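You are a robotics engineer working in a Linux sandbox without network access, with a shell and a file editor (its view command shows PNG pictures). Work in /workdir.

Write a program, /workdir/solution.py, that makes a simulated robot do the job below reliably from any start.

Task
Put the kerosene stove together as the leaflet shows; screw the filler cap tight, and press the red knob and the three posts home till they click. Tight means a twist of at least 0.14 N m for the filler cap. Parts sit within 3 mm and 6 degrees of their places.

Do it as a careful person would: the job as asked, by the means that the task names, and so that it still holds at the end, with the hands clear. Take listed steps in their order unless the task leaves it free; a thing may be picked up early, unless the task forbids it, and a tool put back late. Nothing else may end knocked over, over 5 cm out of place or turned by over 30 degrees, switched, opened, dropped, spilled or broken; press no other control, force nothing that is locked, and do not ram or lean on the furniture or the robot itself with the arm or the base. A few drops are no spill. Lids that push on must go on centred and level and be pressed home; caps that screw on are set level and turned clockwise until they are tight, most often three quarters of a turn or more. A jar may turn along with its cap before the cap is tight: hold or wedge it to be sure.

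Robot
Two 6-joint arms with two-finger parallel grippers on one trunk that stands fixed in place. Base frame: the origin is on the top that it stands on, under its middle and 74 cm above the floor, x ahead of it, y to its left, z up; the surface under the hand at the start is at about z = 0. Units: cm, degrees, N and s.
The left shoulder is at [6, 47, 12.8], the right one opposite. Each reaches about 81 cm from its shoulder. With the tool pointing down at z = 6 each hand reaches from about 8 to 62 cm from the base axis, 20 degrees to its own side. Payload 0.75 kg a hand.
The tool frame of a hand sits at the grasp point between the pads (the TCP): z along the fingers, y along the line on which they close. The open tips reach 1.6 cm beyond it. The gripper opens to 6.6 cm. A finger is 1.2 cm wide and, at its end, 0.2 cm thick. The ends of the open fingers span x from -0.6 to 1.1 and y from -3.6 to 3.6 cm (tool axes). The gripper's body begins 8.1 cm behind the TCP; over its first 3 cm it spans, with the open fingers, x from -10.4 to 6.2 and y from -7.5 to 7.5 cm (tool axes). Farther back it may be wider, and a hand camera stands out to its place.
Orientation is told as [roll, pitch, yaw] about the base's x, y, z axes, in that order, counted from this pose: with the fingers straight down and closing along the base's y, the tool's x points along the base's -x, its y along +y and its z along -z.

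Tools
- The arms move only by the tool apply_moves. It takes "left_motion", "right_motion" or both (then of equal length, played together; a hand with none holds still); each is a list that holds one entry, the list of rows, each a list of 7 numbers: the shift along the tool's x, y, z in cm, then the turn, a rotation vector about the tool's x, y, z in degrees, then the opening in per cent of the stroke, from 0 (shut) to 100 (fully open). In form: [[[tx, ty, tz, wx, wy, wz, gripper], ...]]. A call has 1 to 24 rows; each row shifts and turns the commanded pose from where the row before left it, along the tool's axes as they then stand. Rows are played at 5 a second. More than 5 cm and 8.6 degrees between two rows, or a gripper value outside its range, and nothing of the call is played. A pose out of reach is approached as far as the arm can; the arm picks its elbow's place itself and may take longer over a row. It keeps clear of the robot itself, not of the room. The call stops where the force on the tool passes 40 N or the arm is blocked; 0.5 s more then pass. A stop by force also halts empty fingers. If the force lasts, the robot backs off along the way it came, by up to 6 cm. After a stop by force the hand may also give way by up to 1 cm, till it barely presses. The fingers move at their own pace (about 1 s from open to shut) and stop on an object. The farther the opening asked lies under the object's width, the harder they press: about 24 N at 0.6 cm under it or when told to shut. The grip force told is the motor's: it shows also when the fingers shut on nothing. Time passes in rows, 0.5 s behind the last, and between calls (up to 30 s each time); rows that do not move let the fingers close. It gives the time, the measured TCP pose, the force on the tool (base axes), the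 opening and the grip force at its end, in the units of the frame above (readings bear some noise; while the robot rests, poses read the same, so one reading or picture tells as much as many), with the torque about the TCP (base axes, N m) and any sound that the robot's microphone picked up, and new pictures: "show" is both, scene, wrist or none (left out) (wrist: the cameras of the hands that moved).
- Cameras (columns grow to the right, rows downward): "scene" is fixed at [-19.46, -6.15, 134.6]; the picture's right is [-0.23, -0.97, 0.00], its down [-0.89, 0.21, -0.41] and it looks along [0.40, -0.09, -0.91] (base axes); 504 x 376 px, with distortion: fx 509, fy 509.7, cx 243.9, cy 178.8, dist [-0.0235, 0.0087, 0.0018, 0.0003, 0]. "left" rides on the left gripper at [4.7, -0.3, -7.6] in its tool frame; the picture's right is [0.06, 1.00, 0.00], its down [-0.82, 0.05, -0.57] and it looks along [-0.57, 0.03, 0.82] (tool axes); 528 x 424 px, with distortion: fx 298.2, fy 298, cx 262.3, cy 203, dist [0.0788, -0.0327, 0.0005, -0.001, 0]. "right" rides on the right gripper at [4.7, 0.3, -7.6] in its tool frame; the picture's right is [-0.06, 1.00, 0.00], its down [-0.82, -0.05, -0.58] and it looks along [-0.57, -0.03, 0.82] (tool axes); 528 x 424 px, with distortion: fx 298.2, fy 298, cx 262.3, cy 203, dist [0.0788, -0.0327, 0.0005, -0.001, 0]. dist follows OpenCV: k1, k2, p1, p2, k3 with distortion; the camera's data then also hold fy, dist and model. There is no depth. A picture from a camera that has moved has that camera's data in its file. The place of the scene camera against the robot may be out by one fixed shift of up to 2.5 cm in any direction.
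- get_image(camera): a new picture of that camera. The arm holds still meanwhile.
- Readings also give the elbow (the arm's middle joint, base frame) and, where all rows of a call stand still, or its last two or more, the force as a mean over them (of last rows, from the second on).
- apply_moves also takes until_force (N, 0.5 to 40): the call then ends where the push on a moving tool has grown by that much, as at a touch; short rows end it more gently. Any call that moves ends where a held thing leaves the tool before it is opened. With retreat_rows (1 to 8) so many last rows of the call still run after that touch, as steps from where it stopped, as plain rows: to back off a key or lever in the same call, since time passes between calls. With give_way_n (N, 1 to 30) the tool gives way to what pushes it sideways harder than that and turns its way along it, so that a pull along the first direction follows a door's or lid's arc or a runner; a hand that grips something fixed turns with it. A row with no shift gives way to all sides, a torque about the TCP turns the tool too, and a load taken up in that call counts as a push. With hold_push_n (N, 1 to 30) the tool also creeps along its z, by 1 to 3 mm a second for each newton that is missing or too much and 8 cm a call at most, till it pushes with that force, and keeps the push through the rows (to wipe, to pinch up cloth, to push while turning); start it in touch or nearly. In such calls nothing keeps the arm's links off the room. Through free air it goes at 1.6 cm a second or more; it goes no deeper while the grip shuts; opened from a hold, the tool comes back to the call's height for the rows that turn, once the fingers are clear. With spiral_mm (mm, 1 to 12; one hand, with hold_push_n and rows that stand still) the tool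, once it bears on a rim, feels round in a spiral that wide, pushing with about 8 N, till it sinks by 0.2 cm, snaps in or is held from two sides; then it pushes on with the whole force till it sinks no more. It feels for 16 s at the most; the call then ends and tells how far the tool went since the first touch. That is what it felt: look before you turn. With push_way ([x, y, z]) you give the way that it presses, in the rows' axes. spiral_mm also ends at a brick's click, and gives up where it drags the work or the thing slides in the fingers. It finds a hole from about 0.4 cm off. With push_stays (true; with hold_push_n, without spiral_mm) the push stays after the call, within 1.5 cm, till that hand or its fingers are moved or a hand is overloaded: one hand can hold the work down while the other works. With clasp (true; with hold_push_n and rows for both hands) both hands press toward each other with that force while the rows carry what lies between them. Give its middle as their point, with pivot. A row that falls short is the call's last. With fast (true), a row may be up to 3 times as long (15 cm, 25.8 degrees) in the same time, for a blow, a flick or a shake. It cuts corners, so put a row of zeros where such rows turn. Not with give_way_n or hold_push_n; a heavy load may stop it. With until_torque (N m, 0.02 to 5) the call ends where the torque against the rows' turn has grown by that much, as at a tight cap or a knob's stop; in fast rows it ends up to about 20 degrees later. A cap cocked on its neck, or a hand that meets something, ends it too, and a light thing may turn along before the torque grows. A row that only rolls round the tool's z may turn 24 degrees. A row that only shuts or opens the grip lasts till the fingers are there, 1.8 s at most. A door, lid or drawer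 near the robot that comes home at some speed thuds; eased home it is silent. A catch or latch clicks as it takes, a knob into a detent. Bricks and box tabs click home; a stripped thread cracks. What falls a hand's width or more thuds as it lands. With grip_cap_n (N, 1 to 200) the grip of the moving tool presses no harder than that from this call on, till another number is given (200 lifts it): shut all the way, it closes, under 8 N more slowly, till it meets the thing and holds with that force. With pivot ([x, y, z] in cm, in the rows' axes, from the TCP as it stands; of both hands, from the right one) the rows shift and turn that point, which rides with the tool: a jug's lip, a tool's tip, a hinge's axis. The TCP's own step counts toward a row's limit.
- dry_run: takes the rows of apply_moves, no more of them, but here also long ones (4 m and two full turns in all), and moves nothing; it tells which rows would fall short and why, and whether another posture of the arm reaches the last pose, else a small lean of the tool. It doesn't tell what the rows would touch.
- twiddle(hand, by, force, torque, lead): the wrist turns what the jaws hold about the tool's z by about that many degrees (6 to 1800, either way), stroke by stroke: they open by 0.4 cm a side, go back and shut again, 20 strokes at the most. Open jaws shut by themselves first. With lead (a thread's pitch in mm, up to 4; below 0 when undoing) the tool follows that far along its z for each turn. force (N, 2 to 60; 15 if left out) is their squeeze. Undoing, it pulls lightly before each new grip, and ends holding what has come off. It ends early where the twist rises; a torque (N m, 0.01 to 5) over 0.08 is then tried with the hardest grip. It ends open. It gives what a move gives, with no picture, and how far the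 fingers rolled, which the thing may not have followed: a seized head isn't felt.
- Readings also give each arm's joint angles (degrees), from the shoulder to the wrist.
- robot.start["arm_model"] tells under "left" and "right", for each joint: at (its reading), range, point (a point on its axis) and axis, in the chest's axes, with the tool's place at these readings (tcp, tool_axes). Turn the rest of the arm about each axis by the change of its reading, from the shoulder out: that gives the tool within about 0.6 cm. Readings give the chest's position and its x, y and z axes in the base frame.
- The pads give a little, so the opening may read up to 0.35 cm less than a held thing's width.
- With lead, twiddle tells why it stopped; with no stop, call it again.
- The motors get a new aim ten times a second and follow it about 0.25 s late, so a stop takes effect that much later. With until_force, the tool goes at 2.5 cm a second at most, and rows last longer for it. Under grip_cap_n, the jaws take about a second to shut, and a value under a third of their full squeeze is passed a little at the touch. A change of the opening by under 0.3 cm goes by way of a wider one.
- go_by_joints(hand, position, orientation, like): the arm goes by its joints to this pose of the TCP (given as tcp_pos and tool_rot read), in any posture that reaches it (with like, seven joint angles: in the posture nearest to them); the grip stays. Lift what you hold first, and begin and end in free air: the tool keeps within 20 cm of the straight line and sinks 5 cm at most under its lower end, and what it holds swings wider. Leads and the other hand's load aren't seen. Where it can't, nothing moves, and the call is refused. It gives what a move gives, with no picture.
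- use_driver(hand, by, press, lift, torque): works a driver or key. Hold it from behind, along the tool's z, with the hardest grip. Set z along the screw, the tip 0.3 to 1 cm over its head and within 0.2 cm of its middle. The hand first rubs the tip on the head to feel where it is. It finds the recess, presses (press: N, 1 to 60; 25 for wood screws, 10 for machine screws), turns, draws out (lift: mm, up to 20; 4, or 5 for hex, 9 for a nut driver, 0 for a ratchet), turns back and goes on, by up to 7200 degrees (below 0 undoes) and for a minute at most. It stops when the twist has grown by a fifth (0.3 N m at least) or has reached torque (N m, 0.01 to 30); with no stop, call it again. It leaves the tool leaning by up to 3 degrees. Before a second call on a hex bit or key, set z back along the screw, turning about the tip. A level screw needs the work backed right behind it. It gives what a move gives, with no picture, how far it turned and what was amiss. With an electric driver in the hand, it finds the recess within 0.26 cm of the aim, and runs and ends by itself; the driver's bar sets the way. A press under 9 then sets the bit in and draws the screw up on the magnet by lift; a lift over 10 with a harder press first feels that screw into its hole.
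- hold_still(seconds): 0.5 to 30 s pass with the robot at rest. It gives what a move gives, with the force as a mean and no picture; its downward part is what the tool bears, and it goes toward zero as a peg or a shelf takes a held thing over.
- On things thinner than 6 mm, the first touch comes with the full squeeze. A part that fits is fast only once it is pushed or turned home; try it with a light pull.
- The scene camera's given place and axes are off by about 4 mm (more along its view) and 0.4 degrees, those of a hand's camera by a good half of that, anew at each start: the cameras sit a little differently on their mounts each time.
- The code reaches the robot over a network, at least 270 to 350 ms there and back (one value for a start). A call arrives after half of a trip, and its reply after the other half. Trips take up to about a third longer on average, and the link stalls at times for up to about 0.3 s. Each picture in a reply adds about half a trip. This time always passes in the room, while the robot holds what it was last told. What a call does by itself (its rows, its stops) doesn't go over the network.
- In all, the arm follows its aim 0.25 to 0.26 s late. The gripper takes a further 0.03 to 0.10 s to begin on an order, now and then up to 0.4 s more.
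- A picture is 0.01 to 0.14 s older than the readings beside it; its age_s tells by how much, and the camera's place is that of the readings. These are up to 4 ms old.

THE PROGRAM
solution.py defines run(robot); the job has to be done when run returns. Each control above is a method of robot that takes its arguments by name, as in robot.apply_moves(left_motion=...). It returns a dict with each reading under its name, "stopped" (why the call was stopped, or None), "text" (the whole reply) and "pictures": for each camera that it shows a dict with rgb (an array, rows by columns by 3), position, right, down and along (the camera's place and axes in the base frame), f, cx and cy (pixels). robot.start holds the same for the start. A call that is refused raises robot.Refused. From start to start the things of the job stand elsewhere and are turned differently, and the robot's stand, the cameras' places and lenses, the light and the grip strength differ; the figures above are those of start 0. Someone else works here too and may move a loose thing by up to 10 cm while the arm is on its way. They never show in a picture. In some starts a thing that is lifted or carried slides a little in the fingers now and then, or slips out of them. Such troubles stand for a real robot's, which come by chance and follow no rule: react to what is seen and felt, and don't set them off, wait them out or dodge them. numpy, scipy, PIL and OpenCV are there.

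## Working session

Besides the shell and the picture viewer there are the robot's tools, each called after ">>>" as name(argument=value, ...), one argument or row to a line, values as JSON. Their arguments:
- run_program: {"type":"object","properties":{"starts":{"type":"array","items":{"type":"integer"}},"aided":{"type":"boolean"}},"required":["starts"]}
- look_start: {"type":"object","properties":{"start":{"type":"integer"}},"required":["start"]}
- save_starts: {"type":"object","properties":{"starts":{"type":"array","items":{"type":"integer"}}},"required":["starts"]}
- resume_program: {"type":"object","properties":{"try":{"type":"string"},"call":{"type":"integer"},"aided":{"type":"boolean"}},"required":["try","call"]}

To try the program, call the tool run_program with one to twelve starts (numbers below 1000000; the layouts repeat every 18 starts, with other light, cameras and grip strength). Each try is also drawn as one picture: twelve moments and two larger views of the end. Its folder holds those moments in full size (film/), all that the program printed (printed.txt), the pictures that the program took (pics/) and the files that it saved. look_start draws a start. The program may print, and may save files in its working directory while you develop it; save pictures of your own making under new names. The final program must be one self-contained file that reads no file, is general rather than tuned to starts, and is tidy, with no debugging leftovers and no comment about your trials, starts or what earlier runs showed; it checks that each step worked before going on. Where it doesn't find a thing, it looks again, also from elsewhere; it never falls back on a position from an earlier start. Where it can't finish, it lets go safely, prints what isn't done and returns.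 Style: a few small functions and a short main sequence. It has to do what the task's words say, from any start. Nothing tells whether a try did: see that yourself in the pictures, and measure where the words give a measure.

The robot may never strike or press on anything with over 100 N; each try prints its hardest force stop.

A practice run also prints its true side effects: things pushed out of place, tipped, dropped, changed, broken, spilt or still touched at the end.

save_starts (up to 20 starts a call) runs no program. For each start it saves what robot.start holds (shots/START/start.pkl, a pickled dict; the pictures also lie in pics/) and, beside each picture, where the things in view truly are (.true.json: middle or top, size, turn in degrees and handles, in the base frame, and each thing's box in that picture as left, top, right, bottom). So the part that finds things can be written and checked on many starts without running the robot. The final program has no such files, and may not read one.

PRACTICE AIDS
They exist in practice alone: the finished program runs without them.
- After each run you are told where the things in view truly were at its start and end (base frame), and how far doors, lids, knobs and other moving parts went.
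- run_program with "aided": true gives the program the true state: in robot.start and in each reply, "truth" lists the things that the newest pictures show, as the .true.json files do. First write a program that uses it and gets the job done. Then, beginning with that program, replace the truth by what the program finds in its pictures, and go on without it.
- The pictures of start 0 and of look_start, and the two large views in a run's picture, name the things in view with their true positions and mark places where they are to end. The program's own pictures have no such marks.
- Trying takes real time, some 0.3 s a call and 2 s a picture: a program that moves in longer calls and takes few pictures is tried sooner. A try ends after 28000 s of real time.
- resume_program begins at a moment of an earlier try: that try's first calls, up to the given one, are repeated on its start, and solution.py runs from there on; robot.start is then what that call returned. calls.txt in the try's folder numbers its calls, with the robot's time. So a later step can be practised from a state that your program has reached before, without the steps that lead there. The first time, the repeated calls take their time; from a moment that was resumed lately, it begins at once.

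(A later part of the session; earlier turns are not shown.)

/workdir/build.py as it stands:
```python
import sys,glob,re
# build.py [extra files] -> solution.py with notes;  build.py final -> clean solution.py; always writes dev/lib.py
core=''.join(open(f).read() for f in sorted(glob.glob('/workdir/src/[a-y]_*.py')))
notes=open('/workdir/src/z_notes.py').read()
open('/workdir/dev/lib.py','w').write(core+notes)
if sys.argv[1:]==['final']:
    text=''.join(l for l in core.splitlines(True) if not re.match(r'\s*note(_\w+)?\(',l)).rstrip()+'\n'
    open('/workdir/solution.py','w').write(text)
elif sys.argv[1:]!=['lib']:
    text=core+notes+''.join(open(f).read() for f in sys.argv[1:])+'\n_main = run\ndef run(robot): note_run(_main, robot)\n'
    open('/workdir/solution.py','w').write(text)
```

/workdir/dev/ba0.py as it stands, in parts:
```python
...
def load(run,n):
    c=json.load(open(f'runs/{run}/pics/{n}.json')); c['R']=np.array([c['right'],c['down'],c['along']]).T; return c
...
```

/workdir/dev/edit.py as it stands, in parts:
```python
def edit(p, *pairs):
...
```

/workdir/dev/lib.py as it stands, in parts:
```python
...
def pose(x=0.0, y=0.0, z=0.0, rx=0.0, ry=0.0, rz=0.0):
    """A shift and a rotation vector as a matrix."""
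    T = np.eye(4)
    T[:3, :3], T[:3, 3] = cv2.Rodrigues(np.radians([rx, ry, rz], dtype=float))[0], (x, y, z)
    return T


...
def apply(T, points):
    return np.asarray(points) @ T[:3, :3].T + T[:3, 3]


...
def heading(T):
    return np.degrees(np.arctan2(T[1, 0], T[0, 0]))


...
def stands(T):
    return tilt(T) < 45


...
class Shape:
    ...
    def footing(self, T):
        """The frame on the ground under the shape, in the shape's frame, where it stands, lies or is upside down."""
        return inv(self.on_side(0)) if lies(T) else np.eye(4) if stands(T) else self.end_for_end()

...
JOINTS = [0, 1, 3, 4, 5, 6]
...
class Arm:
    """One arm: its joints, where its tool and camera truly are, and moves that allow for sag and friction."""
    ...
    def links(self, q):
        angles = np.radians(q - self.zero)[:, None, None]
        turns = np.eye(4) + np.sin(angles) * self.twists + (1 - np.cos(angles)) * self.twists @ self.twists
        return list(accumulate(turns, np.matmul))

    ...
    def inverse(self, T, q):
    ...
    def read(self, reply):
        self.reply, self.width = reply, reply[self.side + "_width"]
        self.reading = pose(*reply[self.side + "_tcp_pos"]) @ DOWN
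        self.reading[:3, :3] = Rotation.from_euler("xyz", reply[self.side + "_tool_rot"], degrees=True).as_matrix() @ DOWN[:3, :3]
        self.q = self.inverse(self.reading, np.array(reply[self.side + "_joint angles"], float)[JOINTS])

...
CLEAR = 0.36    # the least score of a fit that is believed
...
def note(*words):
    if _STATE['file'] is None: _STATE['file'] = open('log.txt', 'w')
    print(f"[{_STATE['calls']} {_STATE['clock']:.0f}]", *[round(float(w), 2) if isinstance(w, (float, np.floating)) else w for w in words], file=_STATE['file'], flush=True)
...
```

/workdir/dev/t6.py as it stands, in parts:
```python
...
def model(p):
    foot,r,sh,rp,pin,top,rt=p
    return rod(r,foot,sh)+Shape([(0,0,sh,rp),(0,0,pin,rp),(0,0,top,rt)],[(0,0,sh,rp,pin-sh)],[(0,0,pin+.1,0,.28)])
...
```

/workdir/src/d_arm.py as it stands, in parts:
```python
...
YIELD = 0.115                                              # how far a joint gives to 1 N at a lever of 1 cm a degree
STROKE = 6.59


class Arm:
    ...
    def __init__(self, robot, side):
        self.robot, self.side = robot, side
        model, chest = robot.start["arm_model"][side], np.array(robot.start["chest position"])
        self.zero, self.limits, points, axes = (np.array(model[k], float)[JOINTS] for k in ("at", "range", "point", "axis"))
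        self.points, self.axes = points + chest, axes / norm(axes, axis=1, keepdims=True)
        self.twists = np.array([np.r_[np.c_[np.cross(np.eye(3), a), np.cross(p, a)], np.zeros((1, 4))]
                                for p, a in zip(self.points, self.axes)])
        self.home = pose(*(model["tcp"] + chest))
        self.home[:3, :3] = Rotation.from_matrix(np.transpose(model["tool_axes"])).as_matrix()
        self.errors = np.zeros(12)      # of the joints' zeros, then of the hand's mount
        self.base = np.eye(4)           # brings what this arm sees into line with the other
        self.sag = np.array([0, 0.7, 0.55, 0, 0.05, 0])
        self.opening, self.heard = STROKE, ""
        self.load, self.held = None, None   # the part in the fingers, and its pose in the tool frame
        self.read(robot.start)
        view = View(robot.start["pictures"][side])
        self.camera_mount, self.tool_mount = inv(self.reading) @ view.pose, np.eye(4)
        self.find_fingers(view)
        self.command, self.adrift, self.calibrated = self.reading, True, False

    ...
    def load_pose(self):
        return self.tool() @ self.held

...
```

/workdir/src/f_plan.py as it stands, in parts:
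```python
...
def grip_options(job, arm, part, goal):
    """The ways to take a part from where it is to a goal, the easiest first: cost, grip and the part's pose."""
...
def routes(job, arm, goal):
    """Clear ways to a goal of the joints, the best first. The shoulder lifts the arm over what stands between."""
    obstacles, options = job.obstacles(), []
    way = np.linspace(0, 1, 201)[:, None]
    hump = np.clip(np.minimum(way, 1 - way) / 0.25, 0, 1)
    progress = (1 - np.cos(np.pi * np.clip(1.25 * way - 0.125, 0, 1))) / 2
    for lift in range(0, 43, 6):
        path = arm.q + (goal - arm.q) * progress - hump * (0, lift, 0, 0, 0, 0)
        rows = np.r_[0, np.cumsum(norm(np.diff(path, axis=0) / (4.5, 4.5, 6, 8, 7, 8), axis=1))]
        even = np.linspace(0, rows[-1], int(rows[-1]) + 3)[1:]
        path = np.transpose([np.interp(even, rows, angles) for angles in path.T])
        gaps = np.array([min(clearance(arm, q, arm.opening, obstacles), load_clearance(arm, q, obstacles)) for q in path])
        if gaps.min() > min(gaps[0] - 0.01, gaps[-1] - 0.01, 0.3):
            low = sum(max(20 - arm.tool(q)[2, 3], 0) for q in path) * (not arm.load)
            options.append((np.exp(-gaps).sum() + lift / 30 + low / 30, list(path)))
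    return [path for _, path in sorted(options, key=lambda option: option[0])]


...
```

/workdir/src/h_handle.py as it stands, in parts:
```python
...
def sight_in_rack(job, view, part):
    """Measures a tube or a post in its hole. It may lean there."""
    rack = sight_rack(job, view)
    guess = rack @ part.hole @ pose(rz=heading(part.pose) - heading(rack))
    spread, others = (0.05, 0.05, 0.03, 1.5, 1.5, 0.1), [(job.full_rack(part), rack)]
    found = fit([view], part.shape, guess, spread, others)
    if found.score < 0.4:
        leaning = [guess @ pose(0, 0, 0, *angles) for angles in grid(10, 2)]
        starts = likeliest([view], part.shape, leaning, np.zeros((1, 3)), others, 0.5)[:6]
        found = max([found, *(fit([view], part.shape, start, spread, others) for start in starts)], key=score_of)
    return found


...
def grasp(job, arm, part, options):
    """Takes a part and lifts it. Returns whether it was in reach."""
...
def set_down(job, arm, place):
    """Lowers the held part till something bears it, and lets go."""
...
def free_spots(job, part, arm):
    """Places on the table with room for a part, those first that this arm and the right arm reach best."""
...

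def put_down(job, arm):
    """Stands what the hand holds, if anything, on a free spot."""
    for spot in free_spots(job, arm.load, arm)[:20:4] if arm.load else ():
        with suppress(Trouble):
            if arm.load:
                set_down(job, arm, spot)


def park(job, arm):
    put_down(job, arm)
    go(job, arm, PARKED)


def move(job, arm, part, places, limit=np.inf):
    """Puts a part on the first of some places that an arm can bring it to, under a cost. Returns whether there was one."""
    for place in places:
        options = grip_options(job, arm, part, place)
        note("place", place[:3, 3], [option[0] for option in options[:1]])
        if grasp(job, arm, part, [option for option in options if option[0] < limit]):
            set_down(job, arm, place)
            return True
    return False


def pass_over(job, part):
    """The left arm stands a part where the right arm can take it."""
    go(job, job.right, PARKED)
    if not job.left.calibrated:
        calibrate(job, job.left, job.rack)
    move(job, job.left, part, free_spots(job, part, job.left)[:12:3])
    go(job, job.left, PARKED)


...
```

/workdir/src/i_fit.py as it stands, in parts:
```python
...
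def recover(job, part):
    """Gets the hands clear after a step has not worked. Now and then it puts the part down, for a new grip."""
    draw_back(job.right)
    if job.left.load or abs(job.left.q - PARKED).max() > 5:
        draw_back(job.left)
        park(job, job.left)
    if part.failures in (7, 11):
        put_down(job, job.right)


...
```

View /workdir/runs/029_start95/film.png

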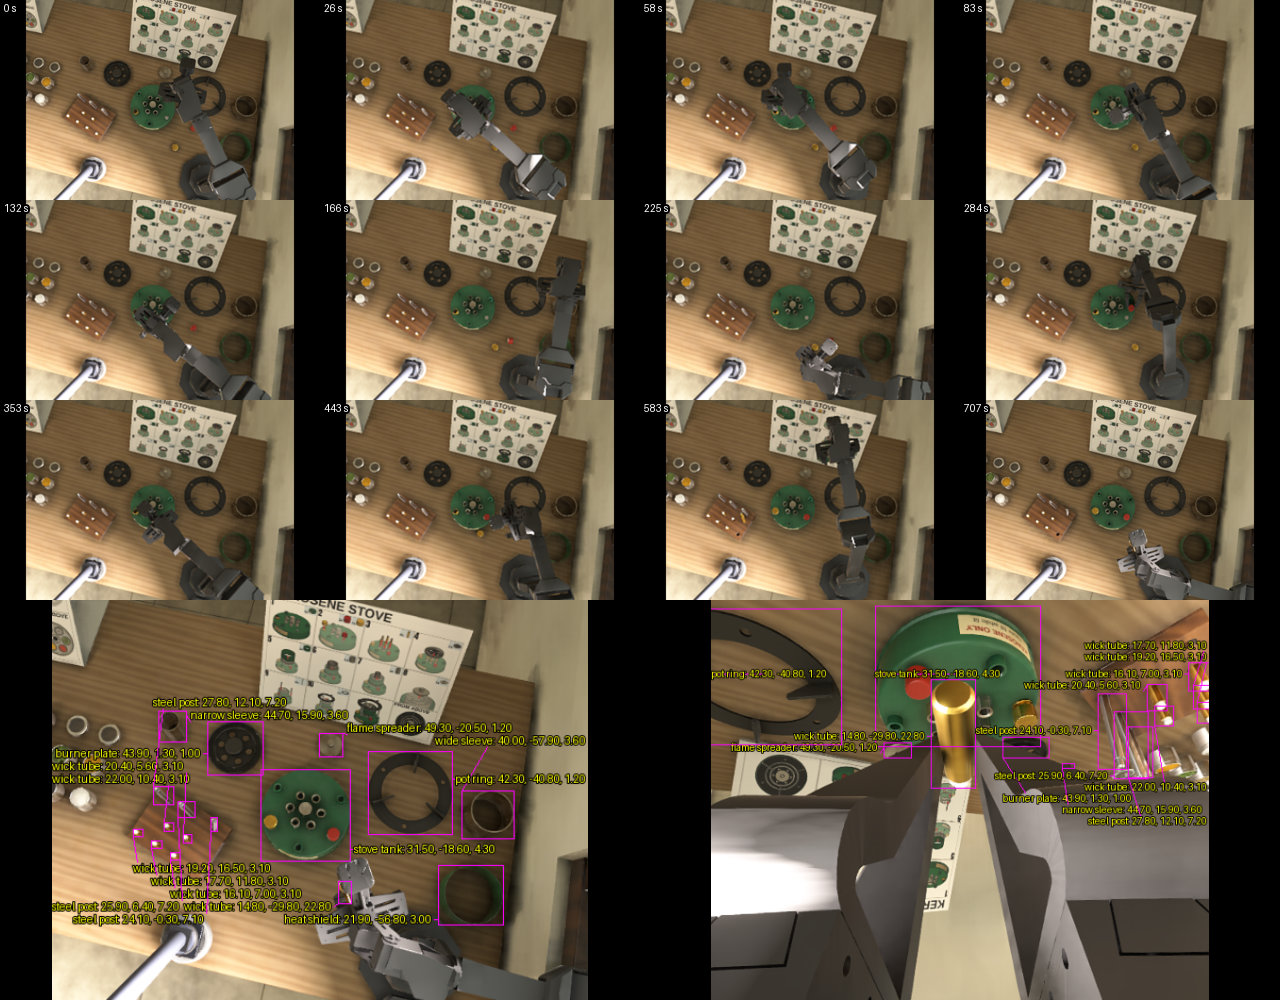

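```bash
cd /workdir && cat > dev/elb.py <<'E'
import sys,glob,pickle; sys.path.insert(0,'dev')
from replay import *
np.set_printoptions(precision=1, suppress=True, linewidth=200)
for d in sorted(sum((glob.glob('runs/'+a) for a in sys.argv[1:]),[])):
    try: L=pickle.load(open(d+'/log.pkl','rb'))
    except Exception: continue
    arm=Arm.__new__(Arm); st=L[0]['start']; model=st['arm_model']['right']; chest=np.array(st['chest position'])
    arm.zero, arm.limits, points, axes = (np.array(model[k], float)[JOINTS] for k in ("at", "range", "point", "axis"))
    arm.points, arm.axes = points + chest, axes / norm(axes, axis=1, keepdims=True)
    arm.twists = np.array([np.r_[np.c_[np.cross(np.eye(3), a), np.cross(p, a)], np.zeros((1, 4))] for p, a in zip(arm.points, arm.axes)])
    arm.home = pose(*(model["tcp"] + chest)); arm.home[:3, :3] = Rotation.from_matrix(np.transpose(model["tool_axes"])).as_matrix()
    arm.side='right'; arm.read(st); E=[]
    for e in L:
        if e.get('name') in ('apply_moves','go_by_joints') and 'r' in e:
            if 'right_motion' in e['kw']:
                T,q=arm.reading,arm.q
                for row in e['kw']['right_motion'][0]:
                    T=T@pose(*row[:6])
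                    try: q=arm.inverse(T,q)
                    except Trouble: break
                    E.append(np.r_[apply(arm.links(q)[2],arm.points[2]),q[:3],e['call']])
            arm.read(e['r'])
            if 'leant' in e['r']['text']: print('  leant',e['call'],e['r']['right_elbow'],e['r']['right_joint angles'])
    E=np.array(E); print(d[5:],'minx',E[E[:,0].argmin()],'miny',E[E[:,1].argmin()])
E
python3 dev/elb.py '017*' '019_start4' '029*'
```

```text
017_start100 minx [ -6.2 -47.5  40.8   2.5 -34.8 136.2 378. ] miny [  2.1 -57.1  41.4  68.9 -32.  124.8  58. ]
017_start101 minx [ -7.7 -44.8  40.   -9.1 -38.3 134.3 480. ] miny [  1.2 -57.6  41.1  65.6 -33.5 125.9  58. ]
017_start102 minx [-10.5 -45.6  38.5  -4.7 -44.1 130.3 419. ] miny [ -1.1 -61.4  38.8  63.6 -42.9 133.   58. ]
017_start103 minx [ -7.7 -47.1  40.1   0.5 -38.  137.6 359. ] miny [  2.8 -57.9  41.2  73.5 -33.  143.4  64. ]
017_start92 minx [-11.  -50.4  38.   11.4 -45.7 143.3  64. ] miny [  0.1 -61.   39.3  67.  -41.  131.1  58. ]
017_start93 minx [ -8.6 -45.8  39.6  -4.9 -39.9 138.6 361. ] miny [  1.7 -56.7  41.5  66.  -31.6 124.3  58. ]
017_start94 minx [ -7.2 -44.4  40.3 -11.4 -37.4 139.8 435. ] miny [  2.1 -56.7  41.6  68.  -31.1 124.1  58. ]
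017_start95 minx [ -9.5 -44.8  39.1  -8.1 -42.  141.3 413. ] miny [  1.6 -58.6  40.8  69.4 -35.1 127.2  58. ]
017_start96 minx [ -6.  -51.3  40.6  19.9 -35.7 136.7  70. ] miny [ -1.  -61.6  38.8  64.4 -43.2 133.   58. ]
017_start97 minx [ -7.9 -46.7  40.   -1.3 -38.3 138.4 366. ] miny [  3.5 -57.1  41.6  76.1 -31.1 132.5  89. ]
017_start98 minx [ -6.2 -46.6  40.9  -2.1 -34.7 136.4 365. ] miny [  0.3 -59.6  40.1  65.7 -38.2 129.9  58. ]
017_start99 minx [ -9.9 -46.2  38.9  -3.1 -42.6 140.2 398. ] miny [ -0.9 -57.7  40.6  57.2 -35.8 137.8  86. ]
  leant 85 [-15.91, -63.02, 26.91] [36.1, -73.7, 0.0, 152.2, 3.7, 53.8, -21.8]
  leant 86 [-15.88, -62.89, 27.0] [35.9, -73.6, 0.0, 156.0, 2.8, 51.6, -13.0]
  leant 87 [-16.62, -62.31, 26.62] [34.0, -74.3, 0.0, 156.0, 5.1, 52.0, -15.9]
  leant 89 [10.49, -42.63, 42.7] [44.5, 0.7, 0.0, 95.6, -2.2, 99.4, -2.1]
019_start4 minx [-18.3 -61.1  24.9  30.1 -77.9 154.   89. ] miny [-14.6 -65.2  26.3  41.5 -75.1 152.2  85. ]
029_start92 minx [-16.2 -58.2  30.6  26.9 -65.7 147.  155. ] miny [  1.5 -66.1  36.2  76.7 -51.2 143.5 403. ]
029_start93 minx [-14.7 -46.7  35.3  -1.  -53.8 140.4 145. ] miny [ -5.2 -63.5  36.   55.9 -51.8 137.9 289. ]
029_start94 minx [-15.5 -46.5  34.5  -1.3 -55.9 135.  154. ] miny [  5.  -60.3  40.3  85.6 -37.2 137.3 624. ]
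  leant 222 [-15.1, -60.9, 30.01] [33.4, -67.0, 0.0, 146.0, 14.4, 61.6, -53.9]
  leant 225 [-15.29, -60.88, 29.79] [33.1, -67.4, 0.0, 145.9, 6.9, 60.9, -47.6]
  leant 226 [-15.8, -60.3, 29.61] [31.4, -67.9, 0.0, 145.8, 14.6, 61.7, -54.1]
029_start95 minx [-20.7 -42.9  27.1  -8.9 -73.4 142.4 125. ] miny [ -8.7 -71.3  24.3  58.7 -79.2 151.6 222. ]
```

```bash
cd /workdir
python3 - <<'E'
import cv2,numpy as np,glob
ims=[]
for s in (92,93,94):
    f=sorted(glob.glob(f'runs/029_start{s}/film/*'));
    print(f[-3:])
    g=[x for x in f if 'scene' in x] or f
    im=cv2.imread(g[-1]); ims.append(cv2.resize(im,None,fx=1.3,fy=1.3,interpolation=cv2.INTER_CUBIC))
cv2.imwrite('v/a.png',np.hstack(ims))
E
```

```text
['runs/029_start92/film/09_2281s.png', 'runs/029_start92/film/10_2662s.png', 'runs/029_start92/film/11_2976s.png']
['runs/029_start93/film/09_1543s.png', 'runs/029_start93/film/10_2003s.png', 'runs/029_start93/film/11_2384s.png']
['runs/029_start94/film/09_1250s.png', 'runs/029_start94/film/10_1464s.png', 'runs/029_start94/film/11_1719s.png']
```

View /workdir/v/a.png

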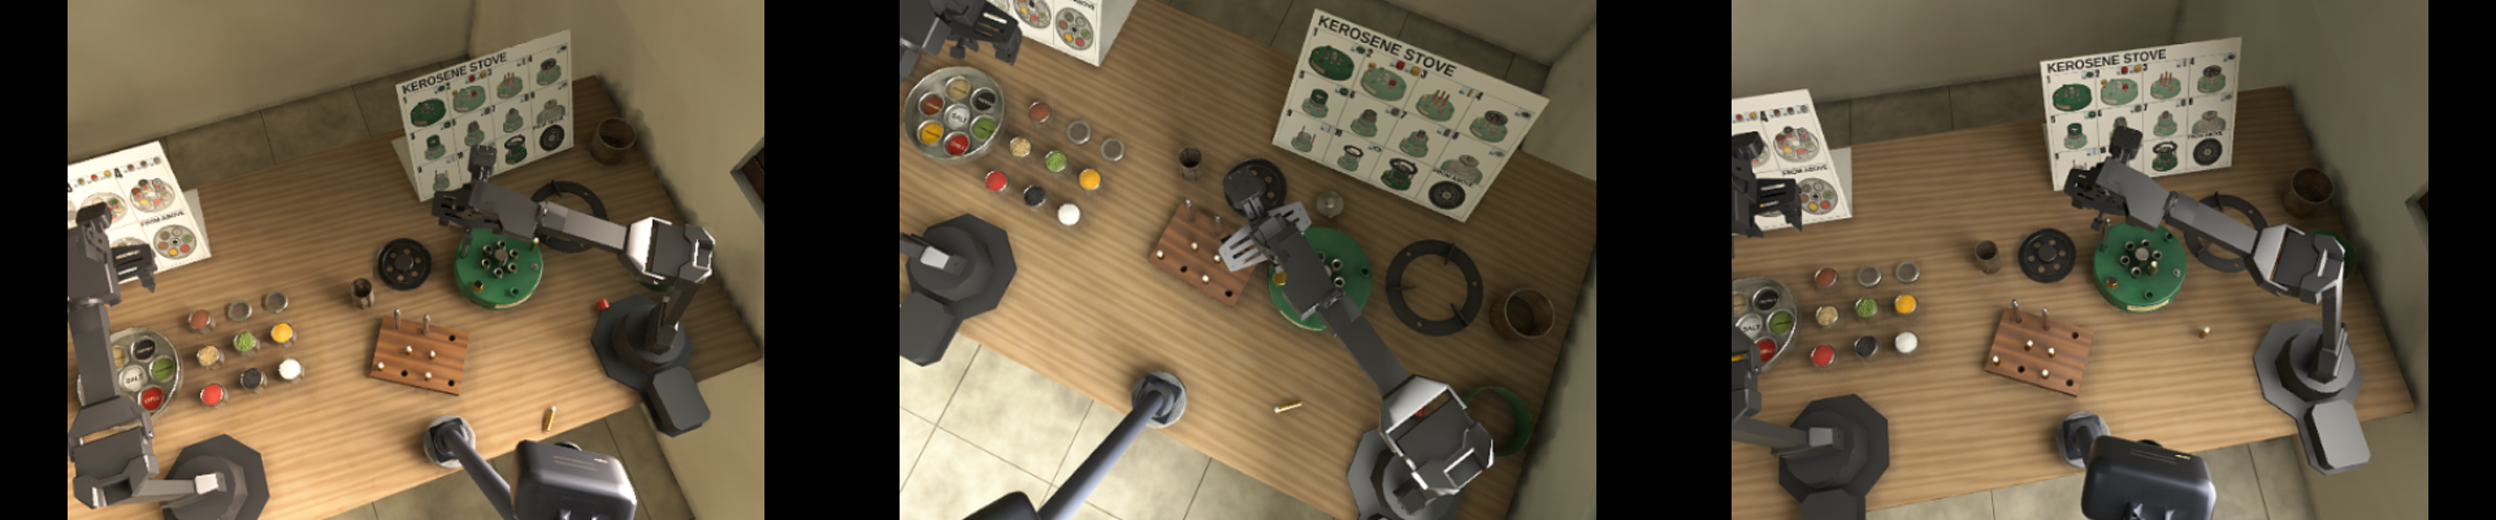

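```bash
cd /workdir && cat dev/edit.py && python3 - <<'E'
import sys; sys.path.insert(0,'dev')
from edit import edit
edit('d_arm.py',
('STROKE = 6.59\n','STROKE = 6.59\nLEAN_BACK = -50                                            # the shoulder\'s limit: no camera sees what is behind the elbow\n'),
('        self.points, self.axes = points + chest,','        self.limits[1, 0] = LEAN_BACK\n        self.points, self.axes = points + chest,'))
edit('f_plan.py',
('''hump * (0, lift, 0, 0, 0, 0)
''','''hump * (0, lift, 0, 0, 0, 0)
        path[:, 1] = np.maximum(path[:, 1], LEAN_BACK)
'''))
edit('h_handle.py',
('    if found.score < 0.4:\n        leaning','    if found.score < CLEAR:\n        leaning'),
(('def put_down(job, arm):','def park('),'''def put_down(job, arm):
    """Puts what the hand holds, if anything, on a free spot, the way up that it is."""
    for spot in free_spots(job, arm.load, arm)[:40:4] if arm.load else ():
        with suppress(Trouble):
            if arm.load:
                up = arm.load.shape.footing(arm.load_pose())
                set_down(job, arm, spot @ pose(rz=heading(arm.load_pose() @ up)) @ inv(up))


'''),
(('def move(job, arm, part, places','def pass_over('),'''def move(job, arm, part, places, limit=np.inf):
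    """Puts a part on that of some places to which an arm can best bring it, under a cost. Returns whether there was one."""
    plans = [([option for option in grip_options(job, arm, part, place) if option[0] < limit], place) for place in places]
    for options, place in sorted((plan for plan in plans if plan[0]), key=lambda plan: plan[0][0][0]):
        note("place", place[:3, 3], options[0][0])
        if grasp(job, arm, part, options):
            set_down(job, arm, place)
            return True
    return False


'''))
edit('i_fit.py',
('    if part.failures in (7, 11):\n','    if job.right.load and (part.failures in (7, 11) or not stands(job.right.load_pose())):\n'))
E
grep -n "def park" -B3 -A3 src/h_handle.py; grep -n "def pass_over" -B4 src/h_handle.py
```

```text
def edit(p, *pairs):
    p='/workdir/src/'+p; s=open(p).read()
    for a,b in pairs:
        if isinstance(a,tuple):
            i=s.index(a[0]); j=s.index(a[1],i) if a[1] else len(s); s=s[:i]+b+s[j:]
        else:
            assert s.count(a)==1,(p,a,s.count(a)); s=s.replace(a,b)
    open(p,'w').write(s)
146-                set_down(job, arm, spot @ pose(rz=heading(arm.load_pose() @ up)) @ inv(up))
147-
148-
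149:def park(job, arm):
150-    put_down(job, arm)
151-    go(job, arm, PARKED)
152-
161-            return True
162-    return False
163-
164-
165:def pass_over(job, part):
```

```bash
cd /workdir && python3 build.py && python3 -c "import ast;ast.parse(open('solution.py').read())" && rm -rf src_030 && cp -r src src_030
```

```text
(no output)
```

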